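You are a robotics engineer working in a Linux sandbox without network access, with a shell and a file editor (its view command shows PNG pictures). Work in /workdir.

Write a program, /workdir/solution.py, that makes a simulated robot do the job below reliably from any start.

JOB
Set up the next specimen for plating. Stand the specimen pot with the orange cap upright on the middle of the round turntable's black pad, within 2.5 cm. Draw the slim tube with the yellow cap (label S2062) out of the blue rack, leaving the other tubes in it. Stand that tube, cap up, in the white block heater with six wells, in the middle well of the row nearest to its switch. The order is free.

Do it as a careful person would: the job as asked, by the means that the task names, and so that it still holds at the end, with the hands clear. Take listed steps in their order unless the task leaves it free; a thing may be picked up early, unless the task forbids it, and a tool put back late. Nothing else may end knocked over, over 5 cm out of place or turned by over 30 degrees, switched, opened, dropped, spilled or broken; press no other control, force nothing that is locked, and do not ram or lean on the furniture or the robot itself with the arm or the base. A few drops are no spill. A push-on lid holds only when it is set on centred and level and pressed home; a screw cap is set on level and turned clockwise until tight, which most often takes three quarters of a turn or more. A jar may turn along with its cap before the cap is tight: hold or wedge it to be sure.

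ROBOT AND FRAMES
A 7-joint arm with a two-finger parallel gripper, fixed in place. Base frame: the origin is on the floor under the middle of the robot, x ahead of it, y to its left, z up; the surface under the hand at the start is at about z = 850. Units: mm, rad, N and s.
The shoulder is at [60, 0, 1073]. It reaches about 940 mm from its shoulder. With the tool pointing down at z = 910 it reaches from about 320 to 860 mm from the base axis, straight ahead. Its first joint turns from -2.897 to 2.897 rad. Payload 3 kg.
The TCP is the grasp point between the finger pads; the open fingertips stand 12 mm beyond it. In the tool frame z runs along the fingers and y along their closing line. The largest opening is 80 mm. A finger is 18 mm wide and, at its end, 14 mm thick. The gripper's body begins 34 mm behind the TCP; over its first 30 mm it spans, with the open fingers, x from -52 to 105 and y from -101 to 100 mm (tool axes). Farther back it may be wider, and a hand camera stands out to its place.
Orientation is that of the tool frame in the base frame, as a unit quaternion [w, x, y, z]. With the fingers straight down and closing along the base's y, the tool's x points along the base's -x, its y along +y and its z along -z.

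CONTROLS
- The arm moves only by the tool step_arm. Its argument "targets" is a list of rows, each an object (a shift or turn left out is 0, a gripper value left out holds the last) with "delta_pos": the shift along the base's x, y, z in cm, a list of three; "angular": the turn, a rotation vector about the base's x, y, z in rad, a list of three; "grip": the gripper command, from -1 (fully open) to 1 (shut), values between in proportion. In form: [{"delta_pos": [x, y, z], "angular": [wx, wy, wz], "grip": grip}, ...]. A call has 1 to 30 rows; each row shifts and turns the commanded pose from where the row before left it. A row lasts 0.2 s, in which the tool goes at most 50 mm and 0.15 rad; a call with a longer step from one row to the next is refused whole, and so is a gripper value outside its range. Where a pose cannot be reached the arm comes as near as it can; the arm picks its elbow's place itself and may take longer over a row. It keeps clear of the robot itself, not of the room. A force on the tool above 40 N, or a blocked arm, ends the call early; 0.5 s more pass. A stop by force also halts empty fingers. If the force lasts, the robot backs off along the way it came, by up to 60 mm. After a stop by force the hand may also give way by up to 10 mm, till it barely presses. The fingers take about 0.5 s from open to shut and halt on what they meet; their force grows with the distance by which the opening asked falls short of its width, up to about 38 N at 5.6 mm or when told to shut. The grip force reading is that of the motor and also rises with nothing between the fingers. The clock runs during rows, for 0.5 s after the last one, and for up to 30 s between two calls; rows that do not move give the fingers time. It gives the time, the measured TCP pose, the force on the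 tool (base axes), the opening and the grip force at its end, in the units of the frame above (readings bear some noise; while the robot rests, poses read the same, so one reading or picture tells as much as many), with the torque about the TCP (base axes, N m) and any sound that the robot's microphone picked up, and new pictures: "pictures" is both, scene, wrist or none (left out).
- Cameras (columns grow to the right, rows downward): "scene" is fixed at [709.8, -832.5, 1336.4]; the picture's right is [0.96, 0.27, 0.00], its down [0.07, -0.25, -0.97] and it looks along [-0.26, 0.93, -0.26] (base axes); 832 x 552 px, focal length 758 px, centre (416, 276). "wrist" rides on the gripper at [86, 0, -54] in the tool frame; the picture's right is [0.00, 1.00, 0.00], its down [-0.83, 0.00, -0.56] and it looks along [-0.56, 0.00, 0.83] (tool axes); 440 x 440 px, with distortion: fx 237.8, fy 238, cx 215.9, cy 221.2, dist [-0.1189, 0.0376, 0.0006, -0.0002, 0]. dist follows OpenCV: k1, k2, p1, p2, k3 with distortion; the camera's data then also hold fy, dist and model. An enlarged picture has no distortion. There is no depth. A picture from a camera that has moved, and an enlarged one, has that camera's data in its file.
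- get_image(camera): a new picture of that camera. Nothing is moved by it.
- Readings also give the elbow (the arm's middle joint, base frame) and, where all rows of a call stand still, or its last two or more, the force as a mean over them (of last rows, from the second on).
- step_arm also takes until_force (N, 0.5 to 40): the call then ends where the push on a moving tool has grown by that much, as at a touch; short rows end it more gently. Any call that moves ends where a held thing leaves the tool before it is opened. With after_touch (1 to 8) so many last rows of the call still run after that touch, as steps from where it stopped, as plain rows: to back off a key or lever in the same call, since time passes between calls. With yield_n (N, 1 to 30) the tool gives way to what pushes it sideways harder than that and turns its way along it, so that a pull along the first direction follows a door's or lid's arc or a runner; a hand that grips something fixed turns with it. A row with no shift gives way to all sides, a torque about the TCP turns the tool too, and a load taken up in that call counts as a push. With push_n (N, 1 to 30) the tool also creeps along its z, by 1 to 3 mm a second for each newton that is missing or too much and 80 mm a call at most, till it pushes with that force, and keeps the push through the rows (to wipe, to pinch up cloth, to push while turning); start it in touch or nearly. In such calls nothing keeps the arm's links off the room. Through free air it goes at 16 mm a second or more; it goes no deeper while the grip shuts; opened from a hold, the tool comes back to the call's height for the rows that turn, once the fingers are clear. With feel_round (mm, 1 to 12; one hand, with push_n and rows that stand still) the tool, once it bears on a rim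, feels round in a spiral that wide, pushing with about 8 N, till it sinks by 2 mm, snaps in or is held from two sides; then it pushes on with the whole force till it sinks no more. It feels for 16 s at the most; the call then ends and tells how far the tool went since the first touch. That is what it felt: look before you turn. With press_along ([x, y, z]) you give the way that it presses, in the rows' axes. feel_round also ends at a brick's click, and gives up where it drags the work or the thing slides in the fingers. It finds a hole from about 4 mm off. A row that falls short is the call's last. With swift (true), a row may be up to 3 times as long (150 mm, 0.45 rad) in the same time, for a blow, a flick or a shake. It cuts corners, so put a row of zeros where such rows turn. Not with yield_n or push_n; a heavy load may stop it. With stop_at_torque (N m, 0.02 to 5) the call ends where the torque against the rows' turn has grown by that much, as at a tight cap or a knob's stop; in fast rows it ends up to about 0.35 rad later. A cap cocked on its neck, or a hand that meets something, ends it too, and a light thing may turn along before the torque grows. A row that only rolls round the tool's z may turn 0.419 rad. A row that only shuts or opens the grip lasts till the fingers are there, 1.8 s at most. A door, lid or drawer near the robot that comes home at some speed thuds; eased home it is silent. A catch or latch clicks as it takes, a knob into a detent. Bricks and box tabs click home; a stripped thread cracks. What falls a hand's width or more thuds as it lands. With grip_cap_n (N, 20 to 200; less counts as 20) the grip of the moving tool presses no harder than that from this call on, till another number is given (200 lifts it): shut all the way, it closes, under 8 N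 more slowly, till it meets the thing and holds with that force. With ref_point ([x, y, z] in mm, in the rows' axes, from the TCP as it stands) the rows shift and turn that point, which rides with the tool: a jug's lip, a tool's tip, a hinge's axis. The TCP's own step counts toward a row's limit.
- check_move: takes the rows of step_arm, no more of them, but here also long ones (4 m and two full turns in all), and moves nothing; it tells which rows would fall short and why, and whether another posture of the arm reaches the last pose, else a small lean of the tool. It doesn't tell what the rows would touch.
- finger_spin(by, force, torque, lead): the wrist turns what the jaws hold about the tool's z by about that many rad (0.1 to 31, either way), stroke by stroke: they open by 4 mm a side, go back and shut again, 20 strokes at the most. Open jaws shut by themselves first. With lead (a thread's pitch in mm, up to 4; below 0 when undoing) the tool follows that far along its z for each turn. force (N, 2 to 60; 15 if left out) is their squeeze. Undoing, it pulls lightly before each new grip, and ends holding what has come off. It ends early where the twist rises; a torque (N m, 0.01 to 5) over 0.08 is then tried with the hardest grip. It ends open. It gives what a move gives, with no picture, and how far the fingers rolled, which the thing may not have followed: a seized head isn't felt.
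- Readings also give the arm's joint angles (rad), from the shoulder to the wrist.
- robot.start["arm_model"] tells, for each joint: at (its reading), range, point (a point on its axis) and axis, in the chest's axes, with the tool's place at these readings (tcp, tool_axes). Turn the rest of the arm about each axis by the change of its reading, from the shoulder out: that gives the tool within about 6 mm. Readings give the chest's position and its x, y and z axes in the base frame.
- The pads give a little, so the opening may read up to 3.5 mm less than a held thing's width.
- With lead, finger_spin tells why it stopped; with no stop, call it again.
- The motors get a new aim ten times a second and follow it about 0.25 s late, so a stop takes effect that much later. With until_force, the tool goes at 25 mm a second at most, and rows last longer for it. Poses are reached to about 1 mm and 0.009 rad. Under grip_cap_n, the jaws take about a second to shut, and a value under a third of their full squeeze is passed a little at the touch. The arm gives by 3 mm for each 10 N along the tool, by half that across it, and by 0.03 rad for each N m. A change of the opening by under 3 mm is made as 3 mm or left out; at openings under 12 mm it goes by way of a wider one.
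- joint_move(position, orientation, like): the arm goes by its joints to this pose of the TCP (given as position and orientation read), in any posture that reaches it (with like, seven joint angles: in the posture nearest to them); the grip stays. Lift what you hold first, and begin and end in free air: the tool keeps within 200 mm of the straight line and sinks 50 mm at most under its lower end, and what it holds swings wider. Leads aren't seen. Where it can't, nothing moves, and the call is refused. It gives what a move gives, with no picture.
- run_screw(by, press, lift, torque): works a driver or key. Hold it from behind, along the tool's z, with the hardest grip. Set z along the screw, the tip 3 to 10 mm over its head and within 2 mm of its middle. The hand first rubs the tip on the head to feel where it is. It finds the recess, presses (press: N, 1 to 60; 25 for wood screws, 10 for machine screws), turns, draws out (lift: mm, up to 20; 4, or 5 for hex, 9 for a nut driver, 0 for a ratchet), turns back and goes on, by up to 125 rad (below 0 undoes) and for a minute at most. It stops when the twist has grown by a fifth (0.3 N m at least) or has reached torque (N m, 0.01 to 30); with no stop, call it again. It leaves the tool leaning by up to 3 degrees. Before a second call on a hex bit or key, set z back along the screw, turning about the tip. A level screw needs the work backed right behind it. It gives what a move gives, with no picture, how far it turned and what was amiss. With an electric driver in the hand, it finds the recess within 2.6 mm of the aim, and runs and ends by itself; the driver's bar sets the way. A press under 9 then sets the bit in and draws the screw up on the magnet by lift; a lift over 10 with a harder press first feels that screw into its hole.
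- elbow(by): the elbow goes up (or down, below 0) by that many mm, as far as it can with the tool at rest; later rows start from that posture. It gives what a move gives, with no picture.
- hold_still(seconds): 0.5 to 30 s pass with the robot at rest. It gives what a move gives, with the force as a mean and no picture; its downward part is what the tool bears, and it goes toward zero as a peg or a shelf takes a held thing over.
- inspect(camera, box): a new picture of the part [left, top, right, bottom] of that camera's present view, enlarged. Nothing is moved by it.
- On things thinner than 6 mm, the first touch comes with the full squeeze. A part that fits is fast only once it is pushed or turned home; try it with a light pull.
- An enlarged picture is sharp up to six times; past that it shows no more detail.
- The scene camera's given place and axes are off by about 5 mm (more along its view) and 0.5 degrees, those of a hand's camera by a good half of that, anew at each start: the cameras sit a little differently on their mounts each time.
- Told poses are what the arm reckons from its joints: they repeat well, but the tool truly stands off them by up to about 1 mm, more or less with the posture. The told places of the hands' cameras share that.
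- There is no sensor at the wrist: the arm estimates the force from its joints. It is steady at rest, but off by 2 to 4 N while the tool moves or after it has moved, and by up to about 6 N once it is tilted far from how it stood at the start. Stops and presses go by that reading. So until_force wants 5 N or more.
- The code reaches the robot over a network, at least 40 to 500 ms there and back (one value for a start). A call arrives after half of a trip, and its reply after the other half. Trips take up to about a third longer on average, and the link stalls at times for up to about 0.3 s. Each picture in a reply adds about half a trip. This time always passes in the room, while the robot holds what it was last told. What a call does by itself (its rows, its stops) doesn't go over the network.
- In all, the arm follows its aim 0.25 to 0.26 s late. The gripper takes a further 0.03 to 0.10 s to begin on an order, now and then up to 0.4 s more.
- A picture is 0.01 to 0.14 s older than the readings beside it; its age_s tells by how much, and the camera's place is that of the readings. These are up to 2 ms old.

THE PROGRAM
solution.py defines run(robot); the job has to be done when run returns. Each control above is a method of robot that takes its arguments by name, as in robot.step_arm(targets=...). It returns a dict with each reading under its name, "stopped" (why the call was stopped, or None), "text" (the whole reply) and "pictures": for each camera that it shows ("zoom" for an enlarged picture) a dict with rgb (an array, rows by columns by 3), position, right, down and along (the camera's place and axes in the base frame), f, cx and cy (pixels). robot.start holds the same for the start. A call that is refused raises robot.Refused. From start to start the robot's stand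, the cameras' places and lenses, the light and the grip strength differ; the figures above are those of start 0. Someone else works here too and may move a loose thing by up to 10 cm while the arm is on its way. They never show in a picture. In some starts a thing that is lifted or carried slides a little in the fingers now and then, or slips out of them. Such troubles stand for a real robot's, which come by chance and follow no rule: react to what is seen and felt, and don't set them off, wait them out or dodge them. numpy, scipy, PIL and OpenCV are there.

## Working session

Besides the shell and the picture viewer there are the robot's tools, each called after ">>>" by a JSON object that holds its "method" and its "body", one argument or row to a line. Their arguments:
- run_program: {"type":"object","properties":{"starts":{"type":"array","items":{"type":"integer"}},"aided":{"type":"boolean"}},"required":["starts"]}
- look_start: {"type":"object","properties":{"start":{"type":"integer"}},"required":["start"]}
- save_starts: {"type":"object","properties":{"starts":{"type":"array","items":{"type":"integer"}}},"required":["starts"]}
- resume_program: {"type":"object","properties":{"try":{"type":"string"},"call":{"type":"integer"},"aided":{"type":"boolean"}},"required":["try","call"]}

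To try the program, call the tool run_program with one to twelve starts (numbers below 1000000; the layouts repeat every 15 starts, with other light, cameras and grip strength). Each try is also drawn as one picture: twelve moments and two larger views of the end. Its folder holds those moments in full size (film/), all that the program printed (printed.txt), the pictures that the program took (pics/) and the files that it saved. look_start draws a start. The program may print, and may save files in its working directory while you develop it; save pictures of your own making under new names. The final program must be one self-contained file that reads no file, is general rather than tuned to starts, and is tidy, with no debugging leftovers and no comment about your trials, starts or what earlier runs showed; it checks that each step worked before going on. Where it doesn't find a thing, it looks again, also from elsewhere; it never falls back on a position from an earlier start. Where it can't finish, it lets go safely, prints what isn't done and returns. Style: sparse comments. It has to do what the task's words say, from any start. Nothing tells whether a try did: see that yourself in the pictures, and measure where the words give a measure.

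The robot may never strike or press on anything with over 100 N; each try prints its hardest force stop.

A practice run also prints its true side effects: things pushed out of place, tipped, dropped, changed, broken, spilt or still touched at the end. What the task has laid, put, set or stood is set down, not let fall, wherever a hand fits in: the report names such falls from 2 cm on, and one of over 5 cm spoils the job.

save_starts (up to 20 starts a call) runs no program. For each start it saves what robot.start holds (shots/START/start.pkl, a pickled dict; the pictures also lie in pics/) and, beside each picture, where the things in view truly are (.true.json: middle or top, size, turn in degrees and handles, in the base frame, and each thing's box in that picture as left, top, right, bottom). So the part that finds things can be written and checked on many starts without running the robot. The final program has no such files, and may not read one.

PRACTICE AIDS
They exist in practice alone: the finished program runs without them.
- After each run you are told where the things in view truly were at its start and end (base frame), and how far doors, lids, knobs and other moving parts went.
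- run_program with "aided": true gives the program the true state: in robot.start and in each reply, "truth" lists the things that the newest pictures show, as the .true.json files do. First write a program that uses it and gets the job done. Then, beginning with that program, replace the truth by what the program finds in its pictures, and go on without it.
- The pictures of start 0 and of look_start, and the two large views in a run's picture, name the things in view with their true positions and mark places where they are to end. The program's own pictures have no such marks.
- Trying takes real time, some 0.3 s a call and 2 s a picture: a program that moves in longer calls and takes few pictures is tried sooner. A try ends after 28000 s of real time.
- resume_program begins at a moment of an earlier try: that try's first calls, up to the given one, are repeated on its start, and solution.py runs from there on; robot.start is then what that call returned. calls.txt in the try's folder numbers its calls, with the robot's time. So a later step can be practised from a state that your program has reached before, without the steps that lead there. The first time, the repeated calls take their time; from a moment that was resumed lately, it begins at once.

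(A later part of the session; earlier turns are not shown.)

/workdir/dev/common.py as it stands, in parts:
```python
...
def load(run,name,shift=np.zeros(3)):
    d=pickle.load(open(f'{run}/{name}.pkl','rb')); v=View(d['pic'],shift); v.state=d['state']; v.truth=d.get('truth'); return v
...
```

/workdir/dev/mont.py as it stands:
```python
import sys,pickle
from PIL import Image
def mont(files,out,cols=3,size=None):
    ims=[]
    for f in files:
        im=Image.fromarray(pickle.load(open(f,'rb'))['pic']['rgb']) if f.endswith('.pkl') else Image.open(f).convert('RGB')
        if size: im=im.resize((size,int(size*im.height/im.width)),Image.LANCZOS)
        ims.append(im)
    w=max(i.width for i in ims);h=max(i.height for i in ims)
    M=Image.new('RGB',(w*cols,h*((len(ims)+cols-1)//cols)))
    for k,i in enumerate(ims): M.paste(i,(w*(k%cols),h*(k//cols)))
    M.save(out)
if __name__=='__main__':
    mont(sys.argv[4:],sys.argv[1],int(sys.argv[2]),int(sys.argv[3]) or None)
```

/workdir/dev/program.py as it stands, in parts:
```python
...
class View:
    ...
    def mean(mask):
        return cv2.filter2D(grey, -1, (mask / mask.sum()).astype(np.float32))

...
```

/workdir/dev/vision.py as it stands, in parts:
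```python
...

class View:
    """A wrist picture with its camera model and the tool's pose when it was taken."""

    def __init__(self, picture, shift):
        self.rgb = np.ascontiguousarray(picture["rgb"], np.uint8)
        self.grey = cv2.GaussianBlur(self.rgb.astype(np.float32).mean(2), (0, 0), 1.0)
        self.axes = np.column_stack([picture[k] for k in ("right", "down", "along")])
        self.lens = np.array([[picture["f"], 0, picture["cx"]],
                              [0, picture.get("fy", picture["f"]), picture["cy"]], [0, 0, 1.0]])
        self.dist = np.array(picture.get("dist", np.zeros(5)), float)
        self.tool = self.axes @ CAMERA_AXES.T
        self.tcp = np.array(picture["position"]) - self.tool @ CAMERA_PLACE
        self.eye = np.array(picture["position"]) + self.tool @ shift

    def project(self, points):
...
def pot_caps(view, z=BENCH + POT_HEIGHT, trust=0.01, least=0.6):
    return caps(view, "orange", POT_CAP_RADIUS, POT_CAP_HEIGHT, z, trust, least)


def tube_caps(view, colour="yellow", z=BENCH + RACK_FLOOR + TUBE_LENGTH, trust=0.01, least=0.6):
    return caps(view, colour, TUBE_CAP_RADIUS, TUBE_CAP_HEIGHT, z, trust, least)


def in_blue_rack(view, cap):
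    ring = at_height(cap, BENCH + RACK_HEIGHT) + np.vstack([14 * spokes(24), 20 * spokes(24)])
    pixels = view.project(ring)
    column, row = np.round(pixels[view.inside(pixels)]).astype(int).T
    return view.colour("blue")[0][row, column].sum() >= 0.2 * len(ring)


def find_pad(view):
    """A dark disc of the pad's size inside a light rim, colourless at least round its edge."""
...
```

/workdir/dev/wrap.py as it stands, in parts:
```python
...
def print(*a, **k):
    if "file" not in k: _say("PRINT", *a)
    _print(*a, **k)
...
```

```bash
cd /workdir && cat dev/motion.py && cat dev/build.sh && cat dev/common.py && cat dev/t13.py && ls runs | tail -20 && ls runs/018_start4006 runs/018_start4006/pics
```

```text
def held_cap(view, axis):
    """The top of the yellow cap between the fingers; axis is a point on the upright line it can slide along."""
    for cap in tube_caps(view, z=axis[2], trust=20, least=0.45):
        if np.linalg.norm(cap - axis) < 25:
            level = view.eye[2] + (cap - view.eye)[2] * flat_distance(axis, view.eye) / flat_distance(cap, view.eye)
            return view.slide(cap, level)
    return None


# ---------------------------------------------------------------- arm

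class Trouble(Exception):
    """A step did not go as it should."""


def frame(azimuth, tilt):
    """Tool axes with the camera on the side of azimuth and the fingers leaning that way by tilt."""
    c, s = np.cos(np.radians(tilt)), np.sin(np.radians(tilt))
    x, z = c * heading(azimuth) + s * UP, s * heading(azimuth) - c * UP
    return np.column_stack([x, np.cross(z, x), z])


def turn_between(a, b):
    return Rotation.from_matrix(b @ a.T).as_rotvec()


def bearing(point):
    return float(np.degrees(np.arctan2(point[1] - SHOULDER[1], point[0] - SHOULDER[0])))


def toward(place, z, least=0.0, most=np.inf):
    """The point at height z over the place, shifted along its bearing to keep a distance from the shoulder."""
    return at_height(SHOULDER + np.clip(flat_distance(place, SHOULDER), least, most) * heading(bearing(place)), z)


def clearest_azimuth(grasp, azimuths, tilt, opening, others, radius):
    """The first of the azimuths that keeps the fingers well clear of other caps on the way down."""
    fingers = np.array([[x, s * (opening / 2 + y * np.interp(z, (-34, -6), (2, 1))), z]
                        for x in (-9, 9) for s in (-1, 1) for y in (0, 7, 14) for z in range(-33, 13, 3)])

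    def clearance(azimuth):
        points = grasp + fingers @ frame(azimuth, tilt).T
        gaps = [np.hypot(np.maximum(np.linalg.norm((points - cap)[:, :2], axis=1) - radius, 0),
                         np.maximum(points[:, 2] - cap[2], 0)).min() for cap in others]
        return min(gaps + [0.8 * radius])

    return max(azimuths, key=clearance)


class Arm:
    """Moves by absolute poses: keeps track of the commanded pose, which the rows shift."""

    def __init__(self, robot):
        self.robot, self.state = robot, robot.start
        self.shift = None
        self.first_view = View(robot.start["pictures"]["wrist"], np.zeros(3))
        self.aim, self.turn = self.first_view.tcp, self.first_view.tool

    def reading(self):
        w, x, y, z = self.state["orientation"]
        return np.array(self.state["position"], float), Rotation.from_quat([x, y, z, w]).as_matrix()

    def angles(self):
        """Azimuth and tilt; the azimuth counts on through the wrist's range."""
        least = bearing(self.aim) + 45
        azimuth = np.degrees(np.arctan2(self.turn[0, 1], -self.turn[1, 1]))
        return least + (azimuth - least) % 360, np.degrees(np.arctan2(self.turn[2, 0], -self.turn[2, 2]))

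    def rows(self, position, azimuth, tilt, step):
        first, last = np.array(self.angles()), np.array([azimuth, tilt])
        count = int(max(np.linalg.norm(position - self.aim) / step, np.linalg.norm(last - first) / 7)) + 1
        skew = turn_between(frame(*first), self.turn)
        turns = [Rotation.from_rotvec((1 - k) * skew).as_matrix() @ frame(*(first + k * (last - first)))
                 for k in np.linspace(0, 1, count + 1)]
        shift = ((position - self.aim) / count / 10).tolist()
        return [{"delta_pos": shift, "angular": turn_between(a, b).tolist()} for a, b in zip(turns, turns[1:])]

    def arrive(self, position, turn):
        reached, turned = self.reading()
        missed = np.linalg.norm(reached - position) > 8 or np.linalg.norm(turn_between(turn, turned)) > 0.06
        self.aim, self.turn = (reached, turned) if missed or self.state["stopped"] else (position, turn)
        if missed and not self.state["stopped"]:
            raise Trouble("the arm fell short of its aim")
        return not self.state["stopped"]

    def feel(self, position, azimuth=None, tilt=None, step=5.0, **options):
        """A straight move; False where it was stopped on the way."""
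        azimuth, tilt = (now if asked is None else asked for now, asked in zip(self.angles(), (azimuth, tilt)))
        rows = self.rows(position, azimuth, tilt, step)
        for first in range(0, len(rows), 30):
            self.state = self.robot.step_arm(targets=rows[first:first + 30], **options)
            if self.state["stopped"]:
                break
        return self.arrive(position, frame(azimuth, tilt))

    def move(self, position, azimuth=None, tilt=None, step=35.0):
        if not self.feel(position, azimuth, tilt, step):
            raise Trouble(f"a move was stopped: {self.state['stopped']}")

    def lower(self, z, step):
        """Goes straight down to z or to a touch; True at a touch."""
        return not self.feel(at_height(self.aim, z), step=step, until_force=TOUCH)

    def rise(self, z, step=35.0):
        if self.aim[2] < z - 1:
            self.move(at_height(self.aim, z), step=step)

    def reaches(self, position, azimuth, tilt):
        row = {"delta_pos": ((position - self.aim) / 10).tolist(),
               "angular": turn_between(self.turn, frame(azimuth, tilt)).tolist()}
        return "would fall short" not in self.robot.check_move(targets=[row])["text"]

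    def jump(self, position, azimuth, tilt):
        """A move by the joints, which leaves the elbow up over the arm; False where it is out of reach."""
        way = bearing(position)
        like = np.radians([way, 25, 0, 100, 0, 55 - tilt, way + 180 - azimuth])
        x, y, z, w = Rotation.from_matrix(frame(azimuth, tilt)).as_quat()
        try:
            self.state = self.robot.joint_move(position=position.tolist(), orientation=[w, x, y, z],
                                               like=like.tolist())
        except self.robot.Refused:
            return False
        if not self.arrive(position, frame(azimuth, tilt)):
            raise Trouble(f"a move was stopped: {self.state['stopped']}")
        return True

    def grip(self, opening):
        self.state = self.robot.step_arm(targets=[{"grip": 1 - opening / 40}, {}])
        return self.state["opening"]

    def look(self, centre=None, radius=0.0):
        """A wrist picture, enlarged to a ball of that radius if its centre is given."""
        if centre is None:
            picture = self.robot.get_image(camera="wrist")["pictures"]["wrist"]
        else:
            first, local = self.first_view, (centre - self.aim) @ self.turn
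            size = min(first.grey.shape)
            half = int(np.clip(first.lens[0, 0] * radius / np.linalg.norm(local - CAMERA_PLACE), 40, size // 2))
            middle = np.clip(first.project(first.tcp + first.tool @ local), half, size - half).astype(int)
            box = np.concatenate([middle - half, middle + half]).tolist()
            picture = self.robot.inspect(camera="wrist", box=box)["pictures"]["zoom"]
        view = View(picture, np.zeros(3) if self.shift is None else self.shift)
        self.aim = self.aim + 0.6 * (view.tcp - self.aim)
        return view

    def calibrate(self):
        if self.shift is None:
            self.shift = camera_shift(self.look(self.aim, 60), self.state["opening"])


# ---------------------------------------------------------------- the job

class Job:
    def __init__(self, arm):
        self.arm = arm
        self.places = {}
        self.origin = None
        self.grips = 0

    def note(self, view, name):
        """Updates the rough place of a thing if the picture shows it."""
        finders = {"pot": lambda: next(iter(pot_caps(view)), None),
                   "tube": lambda: next((cap for cap in tube_caps(view) if in_blue_rack(view, cap)), None),
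                   "pad": lambda: find_pad(view),
                   "block": lambda: find_block(view)}
        place = finders[name]()
        if place is not None:
            self.places[name] = place
        return place

    def look_down(self, place, eye_height):
        """Takes the camera above a place, on the far side of the hand; None if that is out of reach."""
        self.arm.rise(LOW_FLIGHT)
        eye, azimuth = toward(place, eye_height, least=400), bearing(place) + 360
        for tilt in range(TUBE_TILT, 56, 4):
            if self.arm.jump(eye - frame(azimuth, tilt) @ CAMERA_PLACE, azimuth, tilt):
                self.arm.calibrate()
                return self.arm.look()
        return None

    def sweep(self):
        """Pictures from above, all over the bench."""
        now = bearing(self.arm.aim)
        for radius, bearings in SWEEP:
            for way in sorted(bearings, key=lambda b: abs(b - now)):
                view = self.look_down(SHOULDER + radius * heading(way), BENCH + 440)
                if view is not None:
                    yield view

    def ensure_calibration(self):
        """Every look from above tries to calibrate, so a sweep tries other backgrounds."""
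        views = self.sweep()
        while self.arm.shift is None:
            if next(views, None) is None:
                raise Trouble("the fingers could not be made out in the pictures")

    def sightings(self, name):
        """Rough places of a thing: where it was last seen, then from a sweep."""
        if name in self.places:
            yield self.places.pop(name)
        for view in self.sweep():
            for missing in {"pot", "tube", "pad", "block"} - set(self.places):
                self.note(view, missing)
            if name in self.places:
                yield self.places.pop(name)

    def find(self, name):
        """Finds a thing and confirms it from right above."""
        for place in self.sightings(name):
            for _ in range(3):
                view = self.look_down(place, BENCH + 400)
                seen = None if view is None else self.note(view, name)
                if seen is not None and name == "block" and flat_distance(seen, place) < 40:
                    seen = fit_block(self.arm.look(seen[:3], 80), seen)
                if seen is None:
                    self.places.pop(name, None)
                    break
                if flat_distance(seen, place) < 40:
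                    self.places[name] = seen
                    return seen
                place = seen
        raise Trouble(f"the {name} was not found")

    def recheck(self, name, find_caps, cap, radius, within):
        seen = nearest(find_caps(self.arm.look(cap, radius)), cap, within)
        if seen is None:
            raise Trouble(f"the {name} is not where it was seen")
        self.places[name] = seen
        return seen

    def check_hold(self, name, width):
        if not width - 4 < self.arm.state["opening"] < width + 7:
            self.origin = None
            raise Trouble(f"the {name} is not in the fingers")

    def take_hold(self, name, width):
        self.arm.grip(0)
        self.origin = (self.arm.aim, *self.arm.angles())
        self.grips += 1
        self.check_hold(name, width)

    def let_go(self, opening, z, stays=lambda: True):
        """Opens round a thing that stands and checks that it stays behind.

        A pad can hook under the cap's skirt, so the barely open fingers first sink to z."""
        arm = self.arm
        arm.grip(arm.state["opening"] + 6)
        self.origin = None
        for low, wide in ((z, opening), (z - 3, 80)):
            arm.lower(min(low, arm.aim[2] - 1), 3)
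            arm.grip(wide)
            arm.rise(z + 8, step=8)
            if stays():
                return
        raise Trouble("it did not stay where it was set")

    def stand_tube(self):
        arm = self.arm
        self.ensure_calibration()
        block = self.find("block")
        well = on_block(block, WELLS[0])
        if self.tube_is_seated(well):
            return
        azimuth = bearing(well) + 360
        carry = max(block[2], BENCH + RACK_FLOOR + TUBE_LENGTH) + TUBE_LENGTH + 15
        tilt = next((t for t in range(TUBE_TILT, 56, 3) if arm.reaches(at_height(well, carry + 10), azimuth, t)), None)
        if tilt is None:
            raise Trouble("the heater is out of reach")
        self.take_tube(tilt)
        arm.rise(carry, step=20)
        self.check_hold("tube", 2 * TUBE_CAP_RADIUS)
        arm.move(at_height(well, carry), azimuth, tilt, step=30)
        self.seat_tube(block)

    def tube_is_seated(self, well):
        top = well + (TUBE_LENGTH - WELL_DEPTH) * UP
        return nearest(tube_caps(self.arm.look(top, 30), z=top[2]), top, 8) is not None

    def take_tube(self, tilt):
        arm = self.arm
        cap = self.find("tube")
        view = arm.look(cap, 75)
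        others = [c for colour in ("red", "green", "orange") for c in tube_caps(view, colour, least=0.5)]
        choices = bearing(cap) + 360 + np.array(sorted(range(-80, 21, 2), key=abs))
        azimuth = clearest_azimuth(cap - TUBE_GRIP * UP, choices, tilt, TUBE_OPENING, others, TUBE_CAP_RADIUS)
        offset = heading(azimuth) - TUBE_GRIP * UP
        arm.grip(TUBE_OPENING)
        arm.move(cap + offset + 110 * UP, azimuth, tilt)
        for height, within in ((60, 25), (24, 12)):
            cap = self.recheck("tube", tube_caps, cap, 45, within)
            arm.move(cap + offset + height * UP, step=20)
        cap = self.recheck("tube", tube_caps, cap, 30, 4)
        arm.move(at_height(cap + offset, arm.aim[2]))
        if arm.lower(cap[2] + offset[2], 4):
            raise Trouble("the fingers met something on the way to the tube")
        self.recheck("tube", lambda v: tube_caps(v, least=0.55), cap, 25, 3.5)
        self.take_hold("tube", 2 * TUBE_CAP_RADIUS)

    def sight_well(self, block):
        """Measures the block, and the tube's cap from the tool, in one picture."""
        arm = self.arm
        self.check_hold("tube", 2 * TUBE_CAP_RADIUS)
        view = arm.look(block[:3] - 25 * heading(arm.angles()[0]), 95)
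        block = fit_block(view, block)
        if block is None:
            raise Trouble("the heater is not where it was seen")
        cap = held_cap(view, view.tcp - heading(arm.angles()[0]) + TUBE_GRIP * UP)
        if cap is None:
            raise Trouble("the tube's cap is not seen in the fingers")
        self.places["block"] = block
        return view, block, cap

    def line_up(self, block):
        """Brings the tube's foot just above the well; returns the block and the foot from the tool."""
        arm = self.arm
        ahead = heading(arm.angles()[0])
        view, block, cap = self.sight_well(block)
        foot = cap - TUBE_LENGTH * UP - view.tcp
        miss = -1.5 * ahead
        for _ in range(5):
            arm.move(on_block(block, WELLS[0]) + miss + 8 * UP - foot, step=12)
            view, block, cap = self.sight_well(block)
            tip = fit_tip(view, at_height(view.tcp + foot, cap[2] - TUBE_LENGTH))
            if tip is None:
                miss = miss - 2 * ahead
                continue
            foot, miss = tip - view.tcp, np.zeros(3)
            if flat_distance(tip, on_block(block, WELLS[0])) < 0.6:
                break
        return block, foot

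    def seat_tube(self, block):
        arm = self.arm
        for nudge in np.vstack([np.zeros((2, 3)), 1.8 * spokes(4, arm.angles()[0], arm.angles()[0] + 360)]):
            block, foot = self.line_up(block)
            well = on_block(block, WELLS[0])
            rim, floor = well[2] - foot[2], well[2] - foot[2] - WELL_DEPTH
            arm.move(at_height(well + nudge - foot, arm.aim[2]))
            for z, step in ((rim - 5, 1.5), (floor + 6, 4), (floor - 6, 1.5)):
                if arm.lower(z, step):
                    break
            if arm.aim[2] < floor + 8:
                self.let_go(TUBE_OPENING + 6, well[2] - WELL_DEPTH + TUBE_LENGTH - TUBE_GRIP,
                            lambda: self.tube_is_seated(well))
                arm.rise(arm.aim[2] + 50, step=20)
                if not self.tube_is_seated(well):
                    raise Trouble("the tube does not stand in its well")
                return
            arm.rise(rim + 10, step=10)
        raise Trouble("the tube would not go into the well")

    def stand_pot(self):
        arm = self.arm
        pad = self.find("pad")
        cap = self.pot_on(pad, 55, 0.7)
        if cap is not None and flat_distance(cap, pad) < CENTRED:
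            return
        self.take_pot(self.find("pot") if cap is None else cap)
        carry = pad[2] + POT_GRIP + 60
        arm.rise(carry, step=20)
        self.check_hold("pot", POT_WIDTH)
        arm.move(at_height(pad, carry), bearing(pad) + 180, 0, step=30)
        for height in (30, 20):
            self.check_hold("pot", POT_WIDTH)
            view = arm.look()
            pad = fit_pad(view, pad, 0.45)
            pad = find_pad(view) if pad is None else pad
            if pad is None:
                raise Trouble("the pad is not where it was seen")
            arm.move(at_height(pad, arm.aim[2]))
            arm.move(pad + (POT_GRIP + height) * UP, step=15)
        self.places["pad"] = pad
        if not arm.lower(pad[2] + POT_GRIP - 6, 2):
            raise Trouble("the pot did not touch down")
        self.places.pop("pot", None)
        self.let_go(POT_OPENING - 6, pad[2] + POT_GRIP - 1, lambda: self.pot_on(pad, 6, 0.4) is not None)
        arm.rise(arm.aim[2] + 70, step=20)
        if self.pot_on(pad, CENTRED, 0.6) is None:
            raise Trouble("the pot does not stand on the middle of the pad")

    def pot_on(self, pad, within, least):
        return nearest(pot_caps(self.arm.look(), pad[2] + POT_HEIGHT, least=least), pad, within)

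    def take_pot(self, cap):
        arm = self.arm
        find_caps = functools.partial(pot_caps, z=cap[2])
        if not arm.jump(toward(cap, BENCH + 300, most=600), bearing(cap) + 180, 0):
            raise Trouble("the pot is out of reach")
        arm.grip(POT_OPENING)
        arm.move(at_height(cap, LOW_FLIGHT))
        cap = self.recheck("pot", find_caps, cap, 200, 120)
        others = caps(arm.look(), "yellow", POT_CAP_RADIUS, POT_CAP_HEIGHT, BENCH + POT_HEIGHT)
        grip = (POT_GRIP - POT_HEIGHT) * UP
        choices = bearing(cap) + 180 + np.array(sorted(range(-90, 91, 10), key=abs))
        azimuth = clearest_azimuth(cap + grip, choices, 0, POT_OPENING, others, POT_CAP_RADIUS)
        for height, within in ((70, 25), (20, 6)):
            arm.move(cap + height * UP, azimuth, step=25)
            cap = self.recheck("pot", find_caps, cap, 55, within)
        arm.move(at_height(cap, arm.aim[2]))
        if arm.lower(cap[2] + grip[2], 5):
            raise Trouble("the fingers met something on the way to the pot")
        self.recheck("pot", functools.partial(find_caps, least=0.4), cap, 200, 6)
        self.take_hold("pot", POT_WIDTH)

    def clear_hand(self):
        """Sets what is still held back where it came from, or else down where it is; then rises and opens."""
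        arm = self.arm
        if self.origin is not None and arm.state["opening"] > 5:
            position, azimuth, tilt = self.origin
            with contextlib.suppress(Trouble):
                arm.rise(position[2] + 115, step=20)
                arm.move(position + 115 * UP, azimuth, tilt)
            with contextlib.suppress(Trouble):
                arm.lower(position[2] - 8, 3)
            self.let_go(arm.state["opening"] * 1.6, position[2] - 1)
        self.origin = None
        arm.rise(LOW_FLIGHT, step=25)
        if arm.state["opening"] < 75:
            arm.grip(80)

    def attempt(self, name, step):
        """Runs a step and frees the hand after it; False where that went wrong."""
        done = True
        for part in (step, self.clear_hand):
            try:
                part()
            except (Trouble, ValueError, self.arm.robot.Refused) as trouble:
                print(f"{name}: {trouble}")
                done = False
        return done


def run(robot):
    """Goes round the two steps until a look at each finds it done."""
    job = Job(Arm(robot))
    steps = {"the tube in the heater": job.stand_tube, "the pot on the turntable": job.stand_pot}
    for _ in range(ROUNDS):
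        grips = job.grips
        undone = [name for name, step in steps.items() if not job.attempt(name, step)]
        if not undone and job.grips == grips:
            break
    print("Not done: " + ", ".join(undone) if undone else "Done.")
#!/bin/bash
cd /workdir
cat dev/vision.py dev/motion.py > dev/program.py
if [ "$1" = final ]; then cp dev/program.py solution.py
else (cat dev/program.py; echo '_TRACE=["camera_shift","caps","find_pad","fit_pad","find_block","fit_block","fit_tip","held_cap","clearest_azimuth"]'; cat dev/wrap.py; [ -n "$1" ] && cat "$1") > solution.py; fi
python3 -m pyflakes dev/program.py 2>/dev/null; python3 -c "import ast;ast.parse(open('solution.py').read())"
import sys,pickle,glob,os,time; sys.path.insert(0,'/workdir/dev')
import vision as V
from vision import *
np.set_printoptions(suppress=True, precision=2, linewidth=170)
t=np.radians(34.25)
MOUNT=(np.column_stack([[0,1,0],[-np.cos(t),0,-np.sin(t)],[-np.sin(t),0,np.cos(t)]]),np.array([86.3,0,-54.7]))
def load(run,name,shift=np.zeros(3)):
    d=pickle.load(open(f'{run}/{name}.pkl','rb')); v=View(d['pic'],shift); v.state=d['state']; v.truth=d.get('truth'); return v
def exact(run):
    tr=pickle.load(open(f'{run}/s0.pkl','rb'))['truth']
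    pot=np.array([t for t in tr if t['name']=='specimen pot'][0]['centre'])[:2]
    k=np.round((pot-[413.7,130.8])/35.355)*35.355
    return dict(pot=np.r_[k+[413.7,130.8],921.5],pad=np.r_[k+[657.7,176.8],882],tube=np.r_[k+[328.8,524.0],955],well=np.r_[k+[629.3,487.9],942])
from common import *
import json
from PIL import Image
rows=[]
for f in sorted(glob.glob('/workdir/shots/*/pics/000_wrist.png')+glob.glob('/workdir/runs/0[01][238]_*/pics/000_wrist.png')):
    im=np.asarray(Image.open(f).convert('RGB')).astype(np.float32); s=f.split('/')[-3].split('start')[-1]
    body=np.median(im[425:438,120:320].reshape(-1,3),0)
    g=im.mean(2); hp=g-cv2.GaussianBlur(g,(0,0),1.5)
    noise=np.std(hp[425:438,120:320])
    sharp=np.percentile(abs(cv2.Laplacian(cv2.GaussianBlur(g,(0,0),0.6),-1)),99.5)/np.percentile(np.hypot(*np.gradient(cv2.GaussianBlur(g,(0,0),2))),99.5)
    rows.append((s,body[0]/body[1],body[2]/body[1],g.mean(),body.mean(),noise,sharp,f))
rows=list({r[0]:r for r in rows}.values()); print(len(rows))
pick=[]
for i,n in enumerate(['r/g','b/g','mean','body','noise','sharp'],1):
    a=sorted(rows,key=lambda r:r[i]); print(n,'med %.2f'%a[len(a)//2][i],'low',' '.join('%s:%.2f'%(r[0],r[i]) for r in a[:4]),'high',' '.join('%s:%.2f'%(r[0],r[i]) for r in a[-4:]))
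    pick+=[a[0],a[-1]]
ims=[]
for r in pick:
    im=cv2.resize(cv2.imread(r[-1]),(300,300)); cv2.putText(im,r[0],(5,20),0,0.7,(0,255,0),2); ims.append(im)
cv2.imwrite('/workdir/v/a.png',np.vstack([np.hstack(ims[k:k+4]) for k in (0,4,8)]))
013_start311
014_start305
015_start302
015_start305
016_start302
016_start305
016_start308
017_start302
018_start4001
018_start4002
018_start4003
018_start4004
018_start4005
018_start4006
018_start4007
018_start4008
018_start4009
018_start4010
018_start4011
018_start4012
runs/018_start4006:
calls.txt
film
film.png
pics
printed.txt
solution.py

runs/018_start4006/pics:
000_scene.json
000_scene.png
000_wrist.json
000_wrist.png
003_zoom.json
003_zoom.png
004_wrist.json
004_wrist.png
006_wrist.json
006_wrist.png
009_wrist.json
009_wrist.png
012_wrist.json
012_wrist.png
013_zoom.json
013_zoom.png
014_zoom.json
014_zoom.png
018_wrist.json
018_wrist.png
020_wrist.json
020_wrist.png
023_wrist.json
023_wrist.png
025_wrist.json
025_wrist.png
028_wrist.json
028_wrist.png
030_wrist.json
030_wrist.png
033_wrist.json
033_wrist.png
035_wrist.json
035_wrist.png
038_wrist.json
038_wrist.png
040_wrist.json
040_wrist.png
043_wrist.json
043_wrist.png
045_wrist.json
045_wrist.png
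048_wrist.json
048_wrist.png
050_wrist.json
050_wrist.png
053_wrist.json
053_wrist.png
055_wrist.json
055_wrist.png
057_wrist.json
057_wrist.png
060_wrist.json
060_wrist.png
062_wrist.json
062_wrist.png
064_wrist.json
064_wrist.png
067_wrist.json
067_wrist.png
070_wrist.json
070_wrist.png
072_wrist.json
072_wrist.png
073_zoom.json
073_zoom.png
075_zoom.json
075_zoom.png
078_wrist.json
078_wrist.png
081_wrist.json
081_wrist.png
083_wrist.json
083_wrist.png
086_wrist.json
086_wrist.png
088_wrist.json
088_wrist.png
090_wrist.json
090_wrist.png
093_wrist.json
093_wrist.png
095_wrist.json
095_wrist.png
097_wrist.json
097_wrist.png
100_wrist.json
100_wrist.png
102_wrist.json
102_wrist.png
105_wrist.json
105_wrist.png
107_wrist.json
107_wrist.png
109_wrist.json
109_wrist.png
112_wrist.json
112_wrist.png
114_wrist.json
114_wrist.png
116_wrist.json
116_wrist.png
119_wrist.json
119_wrist.png
121_wrist.json
121_wrist.png
123_wrist.json
123_wrist.png
126_wrist.json
126_wrist.png
128_wrist.json
128_wrist.png
131_wrist.json
131_wrist.png
132_zoom.json
132_zoom.png
133_zoom.json
133_zoom.png
136_wrist.json
136_wrist.png
138_wrist.json
138_wrist.png
141_wrist.json
141_wrist.png
143_wrist.json
143_wrist.png
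145_wrist.json
145_wrist.png
147_wrist.json
147_wrist.png
150_wrist.json
150_wrist.png
152_wrist.json
152_wrist.png
154_wrist.json
154_wrist.png
156_wrist.json
156_wrist.png
159_wrist.json
159_wrist.png
161_wrist.json
161_wrist.png
163_wrist.json
163_wrist.png
165_wrist.json
165_wrist.png
167_wrist.json
167_wrist.png
170_wrist.json
170_wrist.png
172_wrist.json
172_wrist.png
174_wrist.json
174_wrist.png
176_wrist.json
176_wrist.png
178_wrist.json
178_wrist.png
181_wrist.json
181_wrist.png
183_wrist.json
183_wrist.png
185_wrist.json
185_wrist.png
186_zoom.json
186_zoom.png
187_zoom.json
187_zoom.png
191_wrist.json
191_wrist.png
193_wrist.json
193_wrist.png
195_wrist.json
195_wrist.png
197_wrist.json
197_wrist.png
199_wrist.json
199_wrist.png
201_wrist.json
201_wrist.png
204_wrist.json
204_wrist.png
206_wrist.json
206_wrist.png
208_wrist.json
208_wrist.png
210_wrist.json
210_wrist.png
213_wrist.json
213_wrist.png
215_wrist.json
215_wrist.png
217_wrist.json
217_wrist.png
219_wrist.json
219_wrist.png
221_wrist.json
221_wrist.png
223_wrist.json
223_wrist.png
226_wrist.json
226_wrist.png
228_wrist.json
228_wrist.png
230_wrist.json
230_wrist.png
232_wrist.json
232_wrist.png
234_wrist.json
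234_wrist.png
237_wrist.json
237_wrist.png
239_wrist.json
239_wrist.png
240_zoom.json
240_zoom.png
241_zoom.json
241_zoom.png
244_wrist.json
244_wrist.png
246_wrist.json
246_wrist.png
248_wrist.json
248_wrist.png
251_wrist.json
251_wrist.png
253_wrist.json
253_wrist.png
255_wrist.json
255_wrist.png
257_wrist.json
257_wrist.png
259_wrist.json
259_wrist.png
261_wrist.json
261_wrist.png
264_wrist.json
264_wrist.png
266_wrist.json
266_wrist.png
268_wrist.json
268_wrist.png
270_wrist.json
270_wrist.png
272_wrist.json
272_wrist.png
274_wrist.json
274_wrist.png
276_wrist.json
276_wrist.png
279_wrist.json
279_wrist.png
281_wrist.json
281_wrist.png
283_wrist.json
283_wrist.png
285_wrist.json
285_wrist.png
287_wrist.json
287_wrist.png
289_wrist.json
289_wrist.png
292_wrist.json
292_wrist.png
293_zoom.json
293_zoom.png
294_zoom.json
294_zoom.png
297_wrist.json
297_wrist.png
299_wrist.json
299_wrist.png
301_wrist.json
301_wrist.png
303_wrist.json
303_wrist.png
305_wrist.json
305_wrist.png
308_wrist.json
308_wrist.png
310_wrist.json
310_wrist.png
312_wrist.json
312_wrist.png
314_wrist.json
314_wrist.png
316_wrist.json
316_wrist.png
318_wrist.json
318_wrist.png
320_wrist.json
320_wrist.png
323_wrist.json
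323_wrist.png
325_wrist.json
325_wrist.png
327_wrist.json
327_wrist.png
329_wrist.json
329_wrist.png
331_wrist.json
331_wrist.png
333_wrist.json
333_wrist.png
335_wrist.json
335_wrist.png
337_wrist.json
337_wrist.png
339_wrist.json
339_wrist.png
342_wrist.json
342_wrist.png
```

```bash
cd /workdir && P=runs/018_start4006/pics && python3 dev/mont.py v/a.png 4 330 $P/000_wrist.png $P/003_zoom.png $P/004_wrist.png $P/012_wrist.png $P/013_zoom.png $P/018_wrist.png $P/020_wrist.png $P/023_wrist.png $P/025_wrist.png $P/028_wrist.png $P/030_wrist.png $P/000_scene.png; cat $P/004_wrist.json; cat runs/018_start4006/printed.txt
```

```text
{"position": [209.9, 561.0, 1290.2], "right": [0.9653, -0.2608, -0.0008], "down": [-0.2607, -0.9649, -0.032], "along": [0.0076, 0.031, -0.9995], "f": 237.8, "cx": 215.9, "cy": 221.2, "fy": 238.0, "dist": [-0.1189, 0.0376, 0.0006, -0.0002, 0], "model": "radial", "age_s": 0.076}the tube in the heater: the tube was not found
the pot on the turntable: the pad was not found
the tube in the heater: the tube was not found
the pot on the turntable: the pad was not found
the tube in the heater: the tube was not found
the pot on the turntable: the pad was not found
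the tube in the heater: the tube was not found
the pot on the turntable: the pad was not found
the tube in the heater: the tube was not found
the pot on the turntable: the pad was not found
the tube in the heater: the tube was not found
the pot on the turntable: the pad was not found
Not done: the tube in the heater, the pot on the turntable
```

View /workdir/v/a.png

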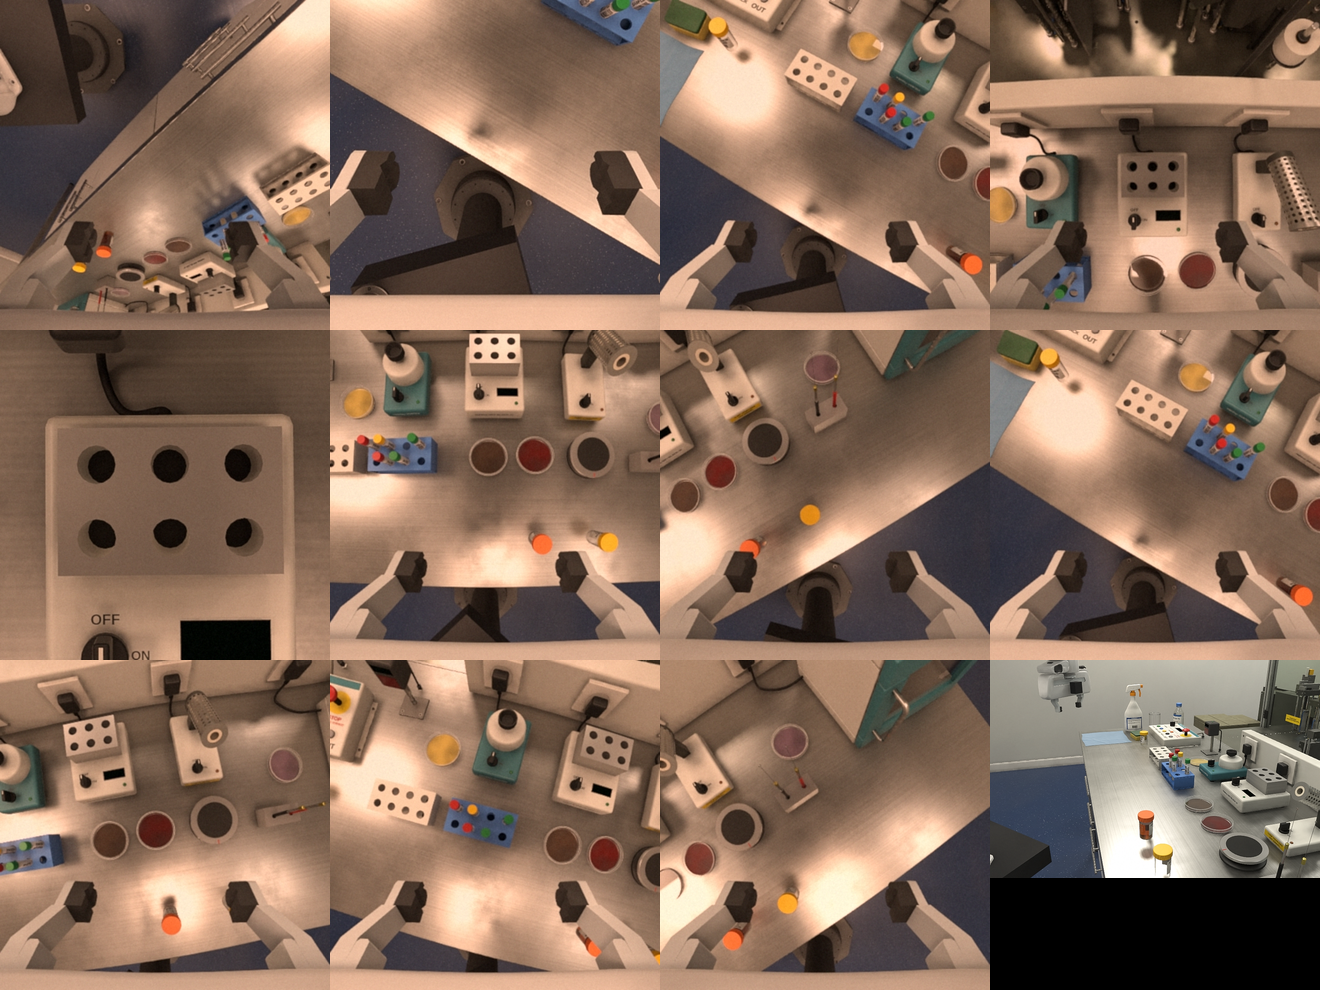

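```bash
cd /workdir/dev && cat > t14.py <<'E'
from common import *
import json
from PIL import Image
def gains(rgb):
    s=cv2.GaussianBlur(rgb.astype(np.float32),(0,0),2).reshape(-1,3)
    s=s[(s.max(1)<235)&(s.mean(1)>np.percentile(s.mean(1),40))]
    return np.median(s/s.mean(1,keepdims=True),0)
rows=[]
for f in sorted(glob.glob('/workdir/shots/*/pics/000_wrist.png')+glob.glob('/workdir/runs/0[01][238]_*/pics/000_wrist.png')):
    im=np.asarray(Image.open(f).convert('RGB')); s=f.split('/')[-3].split('start')[-1]
    body=np.median(im[428:438,120:320].reshape(-1,3),0); body=body/body.mean()
    rows.append((s,body,gains(im)))
rows=list({r[0]:r for r in rows}.values())
B=np.array([r[1] for r in rows]);G=np.array([r[2] for r in rows])
print('body',B.mean(0),B.std(0),'median',G.mean(0),G.std(0))
R=G/B; print('ratio',R.mean(0),R.std(0),R.min(0),R.max(0))
for i in np.argsort(-abs(G-1).max(1))[:14]: print(rows[i])
for run in ['018_start4006','018_start4008','008_start105']:
    g=np.array([gains(np.asarray(Image.open(f).convert('RGB'))) for f in sorted(glob.glob(f'/workdir/runs/{run}/pics/*wrist.png'))[:30]])
    print(run,g[0],g.mean(0),g.std(0))
E
python3 t14.py
```

```text
body [1.   1.   0.99] [0.03 0.01 0.03] median [1.01 1.01 0.98] [0.03 0.01 0.03]
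ratio [1.01 1.01 0.99] [0.01 0.   0.01] [1.   0.99 0.96] [1.03 1.02 1.01]
('4006', array([1.24, 0.96, 0.8 ]), array([1.24, 0.97, 0.79], dtype=float32))
('5110', array([1.1 , 1.01, 0.89]), array([1.1 , 1.01, 0.89], dtype=float32))
('105', array([0.89, 1.01, 1.09]), array([0.9 , 1.02, 1.07], dtype=float32))
('5', array([1.08, 1.  , 0.92]), array([1.08, 1.  , 0.91], dtype=float32))
('5002', array([1.07, 1.01, 0.92]), array([1.07, 1.01, 0.92], dtype=float32))
('109', array([1.04, 1.01, 0.95]), array([1.06, 1.02, 0.93], dtype=float32))
('5097', array([1.07, 1.  , 0.94]), array([1.07, 1.  , 0.93], dtype=float32))
('5001', array([1.07, 1.  , 0.94]), array([1.07, 1.  , 0.93], dtype=float32))
('5008', array([1.06, 0.99, 0.95]), array([1.07, 0.99, 0.94], dtype=float32))
('5089', array([1.05, 1.01, 0.95]), array([1.05, 1.01, 0.94], dtype=float32))
('5115', array([1.05, 1.  , 0.95]), array([1.06, 1.01, 0.94], dtype=float32))
('5066', array([1.04, 1.01, 0.95]), array([1.05, 1.02, 0.94], dtype=float32))
('5103', array([1.05, 1.01, 0.94]), array([1.05, 1.01, 0.94], dtype=float32))
('5084', array([1.03, 1.  , 0.97]), array([1.05, 1.01, 0.94], dtype=float32))
018_start4006 [1.24 0.97 0.79] [1.24 0.97 0.79] [0. 0. 0.]
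018_start4008 [1.   1.01 1.  ] [1.   1.01 1.  ] [0. 0. 0.]
008_start105 [0.9  1.02 1.07] [0.91 1.02 1.07] [0. 0. 0.]
```

```bash
cd /workdir/dev && python3 - <<'E'
s=open('vision.py').read()
s=s.replace('''class View:
    """A wrist picture with its camera model and the tool's pose when it was taken."""

    def __init__(self, picture, shift):
        self.rgb = np.ascontiguousarray(picture["rgb"], np.uint8)
        self.grey = cv2.GaussianBlur(self.rgb.astype(np.float32).mean(2), (0, 0), 1.0)
''','''def white_balance(picture):
    """Gains that make the lighter part of a picture, mostly steel and white things, colourless."""
    colours = cv2.GaussianBlur(np.asarray(picture["rgb"], np.float32), (0, 0), 2).reshape(-1, 3) + 1
    colours = colours[colours.max(1) < 235]
    light = colours[colours.sum(1) >= np.percentile(colours.sum(1), 40)]
    cast = np.median(light / light.sum(1, keepdims=True), 0)
    return cast.max() / cast


class View:
    """A wrist picture with its camera model and the tool's pose when it was taken."""

    def __init__(self, picture, shift, gains=1.0):
        raw = np.asarray(picture["rgb"], np.float32)
        self.rgb = np.ascontiguousarray(np.minimum(raw * gains + 0.5, 255), np.uint8)
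        self.grey = cv2.GaussianBlur(raw.mean(2), (0, 0), 1.0)
''')
open('vision.py','w').write(s)
s=open('motion.py').read()
s=s.replace('''        self.shift = None
        self.first_view''','''        self.shift = None
        self.gains = white_balance(robot.start["pictures"]["wrist"])
        self.first_view''')
s=s.replace('''np.zeros(3) if self.shift is None else self.shift)''','''np.zeros(3) if self.shift is None else self.shift, self.gains)''')
open('motion.py','w').write(s)
E
cat > t15.py <<'E'
from common import *
import json
from PIL import Image
def pic(f):
    d=json.load(open(f.replace('.png','.json'))); d['rgb']=np.asarray(Image.open(f).convert('RGB')); return d
run=sys.argv[1]
g=white_balance(pic(f'{run}/pics/000_wrist.png')); print(g)
ims=[]
for f in sorted(glob.glob(f'{run}/pics/*wrist.png'))[1:13]:
    v=View(pic(f),np.zeros(3),g)
    print(f[-13:],'pot',pot_caps(v),'tube',[c for c in tube_caps(v) if in_blue_rack(v,c)],'pad',find_pad(v))
    ims.append(cv2.resize(v.rgb[...,::-1],(330,330)))
cv2.imwrite('/workdir/v/a.png',np.vstack([np.hstack(ims[k:k+4]) for k in (0,4)]))
E
python3 t15.py /workdir/runs/018_start4006; cat wrap.py; cat sum.sh; cat t12.py
```

```text
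[1.   1.27 1.56]
004_wrist.png pot [array([481.08, 271.89, 921.5 ])] tube [array([398.21, 665.03, 955.  ])] pad None
006_wrist.png pot [array([481.07, 272.28, 921.5 ])] tube [array([398.25, 665.17, 955.  ])] pad None
009_wrist.png pot [array([481.33, 273.85, 921.5 ])] tube [array([396.63, 665.53, 955.  ])] pad [724.53 318.7  882.  ]
012_wrist.png pot [] tube [] pad [555.07 505.73 882.  ]
018_wrist.png pot [array([481.38, 273.75, 921.5 ])] tube [array([396.7 , 665.55, 955.  ])] pad [724.59 318.75 882.  ]
020_wrist.png pot [array([483.06, 273.29, 921.5 ])] tube [] pad [725.55 320.13 882.  ]
023_wrist.png pot [array([481.59, 272.01, 921.5 ])] tube [array([398.37, 664.85, 955.  ])] pad None
025_wrist.png pot [array([481.97, 274.26, 921.5 ])] tube [] pad [725.19 319.04 882.  ]
028_wrist.png pot [] tube [array([396.89, 663.66, 955.  ])] pad None
030_wrist.png pot [array([481.81, 274.1 , 921.5 ])] tube [] pad [726.16 320.05 882.  ]
033_wrist.png pot [array([481.04, 272.19, 921.5 ])] tube [] pad [724.26 318.45 882.  ]
035_wrist.png pot [array([481.54, 274.28, 921.5 ])] tube [] pad [725.78 320.09 882.  ]


# ======== development wrapper ========
import pickle as _pk, functools as _ft, traceback as _tb
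np.set_printoptions(suppress=True, precision=1, linewidth=200)
_log = open("log.txt", "w"); _n = [0]
def _say(*a): print(*a, file=_log, flush=True)
def _fmt(v):
    if isinstance(v, (list, tuple)): return "[" + ",".join(_fmt(x) for x in v) + "]"
    if isinstance(v, float): return f"{v:.1f}"
    if isinstance(v, View): return f"<view {getattr(v,'n','')}>"
    if callable(v) or isinstance(v, (Job, Arm)): return ""
    return " ".join(str(v).split())
def _trace(f, name):
    @_ft.wraps(f)
    def g(*a, **k):
        r = f(*a, **k); _say("   ", name, _fmt(a), "->", _fmt(r)); return r
    return g
for _k in _TRACE: globals()[_k] = _trace(globals()[_k], _k)
_look = Arm.look
def _look2(self, *a):
    v = _look(self, *a); v.n = _n[0]; _say(f"  view {v.n} tcp {v.tcp} aim-tcp {self.aim - v.tcp}"); return v
Arm.look = _look2
class _Proxy:
    def __init__(s, r): s.r = r; s.start = r.start; s.Refused = r.Refused; s.last = r.start
    def __getattr__(s, k):
        def call(**kw):
            try: o = getattr(s.r, k)(**kw)
            except s.Refused as e: _say(k, "REFUSED", str(e)[:200]); raise
            if k in ("get_image", "inspect"):
                _n[0] += 1; pic = list(o["pictures"].values())[0]
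                ok, jpg = cv2.imencode(".png", pic["rgb"])
                _pk.dump(dict(pic=pic, state={a: b for a, b in s.last.items() if a not in ("pictures", "arm_model")}, truth=o.get("truth")), open(f"v{_n[0]:03d}.pkl", "wb"))
            elif k == "check_move": _say(k, o["text"][:100].replace("\n", " "))
            else:
                s.last = o; rows = kw.get("targets", [])
                _say(f"{o['t']:.1f} {k} n={len(rows)} {'grip %.2f' % rows[0]['grip'] if rows and 'grip' in rows[0] else ''} p={o['position']} F={o['contact_force']} op={o['opening']}/{o['finger_force']} q={np.round(o['joint angles'],1).tolist()}", ("STOP " + str(o["stopped"])) if o["stopped"] else "", o.get("sound", "") or "", [l for l in o["text"].split("\n") if "sound" in l or "heard" in l] or "")
            return o
        return call
_run = run
_print = print
def print(*a, **k):
    if "file" not in k: _say("PRINT", *a)
    _print(*a, **k)
def run(robot):
    try: _run(_Proxy(robot))
    except Exception: _say(_tb.format_exc()); raise
#!/bin/bash
# usage: sum.sh 008
cd /workdir
for d in runs/$1_start*; do echo "${d##*start}: grips $(grep -h "grip 1.00" $d/log.txt | sed 's/.* p=\(\[[^]]*\]\).*op=\([^ ]*\).*/\1/' | tr -d ' ' | tr '\n' ' ') stops $(grep -h STOP $d/log.txt | sed 's/.* p=\[[^,]*,[^,]*, \([^]]*\)\].*/\1/' | tr '\n' ' ') jm=$(grep -c joint_move $d/log.txt) tips=$(grep -c fit_tip $d/log.txt)/$(grep -c 'fit_tip.*None' $d/log.txt) cal=$(grep -c camera_shift $d/log.txt) ref=$(grep -c REFUSED $d/log.txt)"; done
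from common import *
import re,collections
fe=V.fit_edges; R=[]
def spy(*a,**k):
    r=fe(*a,**k); R.append(r); return r
V.fit_edges=spy
S=collections.defaultdict(list)
arr=lambda t:np.array(t.split(),float)
for run in sorted(sum([glob.glob(f'/workdir/runs/{k}_*') for k in sys.argv[1:]],[])):
    L=open(run+'/log.txt').read(); tag=run[-12:].replace('_start','/')
    sh=arr(re.search(r'camera_shift.*-> \[(.*)\]',L).group(1))
    for n,o,r in re.findall(r'camera_shift \[<view (\d+)>,([^\]]*)\] -> (.*)',L):
        camera_shift(load(run,f'v{int(n):03d}'),float(o)); S['cal'].append((R[-1][1],tag,n))
    for n,g,r in re.findall(r'fit_tip \[<view (\d+)>,\[([^\]]*)\]\] -> (.*)',L):
        fit_tip(load(run,f'v{int(n):03d}',sh),arr(g)); S['tip'].append((R[-1][1],tag,n))
    for n,g,l,r in re.findall(r'fit_pad \[<view (\d+)>,\[([^\]]*)\],([^\]]*)\] -> (.*)',L):
        v=load(run,f'v{int(n):03d}',sh); fit_pad(v,arr(g),0.1); x,s=R[-1]
        s*=v.inside(v.project(at_height(x,882)+PAD_RADIUS*spokes(90)),4).mean()
        S['pad%s z%d %s'%(l,v.tcp[2]//20*20,r=='None')].append((s,tag,n))
    for n,c,ra,h,z,t,l,r in re.findall(r'caps \[<view (\d+)>,(\w+),([^,]*),([^,]*),([^,]*),([^,]*),([^,\]]*)\] -> (.*)',L):
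        if c not in('yellow','orange') or (c=='orange')!=(ra=='20.7'): continue
        v=load(run,f'v{int(n):03d}',sh)
        f=[fit_cap(v,o,float(ra),float(h),float(z),float(t) or .01) for o in cap_outlines(v,c)]
        if r=='[]': S['%s none'%c].append((max([0]+[s for _,s in f]),tag,n)); continue
        p=arr(re.match(r'\[\[([^\]]*)',r).group(1))
        S['%s least%s z%d dz%d'%(c,l,float(z)//20*20,round((v.tcp[2]-float(z))/30)*30)].append((max([0]+[s for x,s in f if x is not None and flat_distance(x,p)<5]),tag,n))
for k in sorted(S):
    a=sorted(S[k],reverse='none' in k or 'True' in k); print(k,len(a),'med %.2f'%a[len(a)//2][0],' '.join('%.2f(%s:%s)'%x for x in a[:3]))
```

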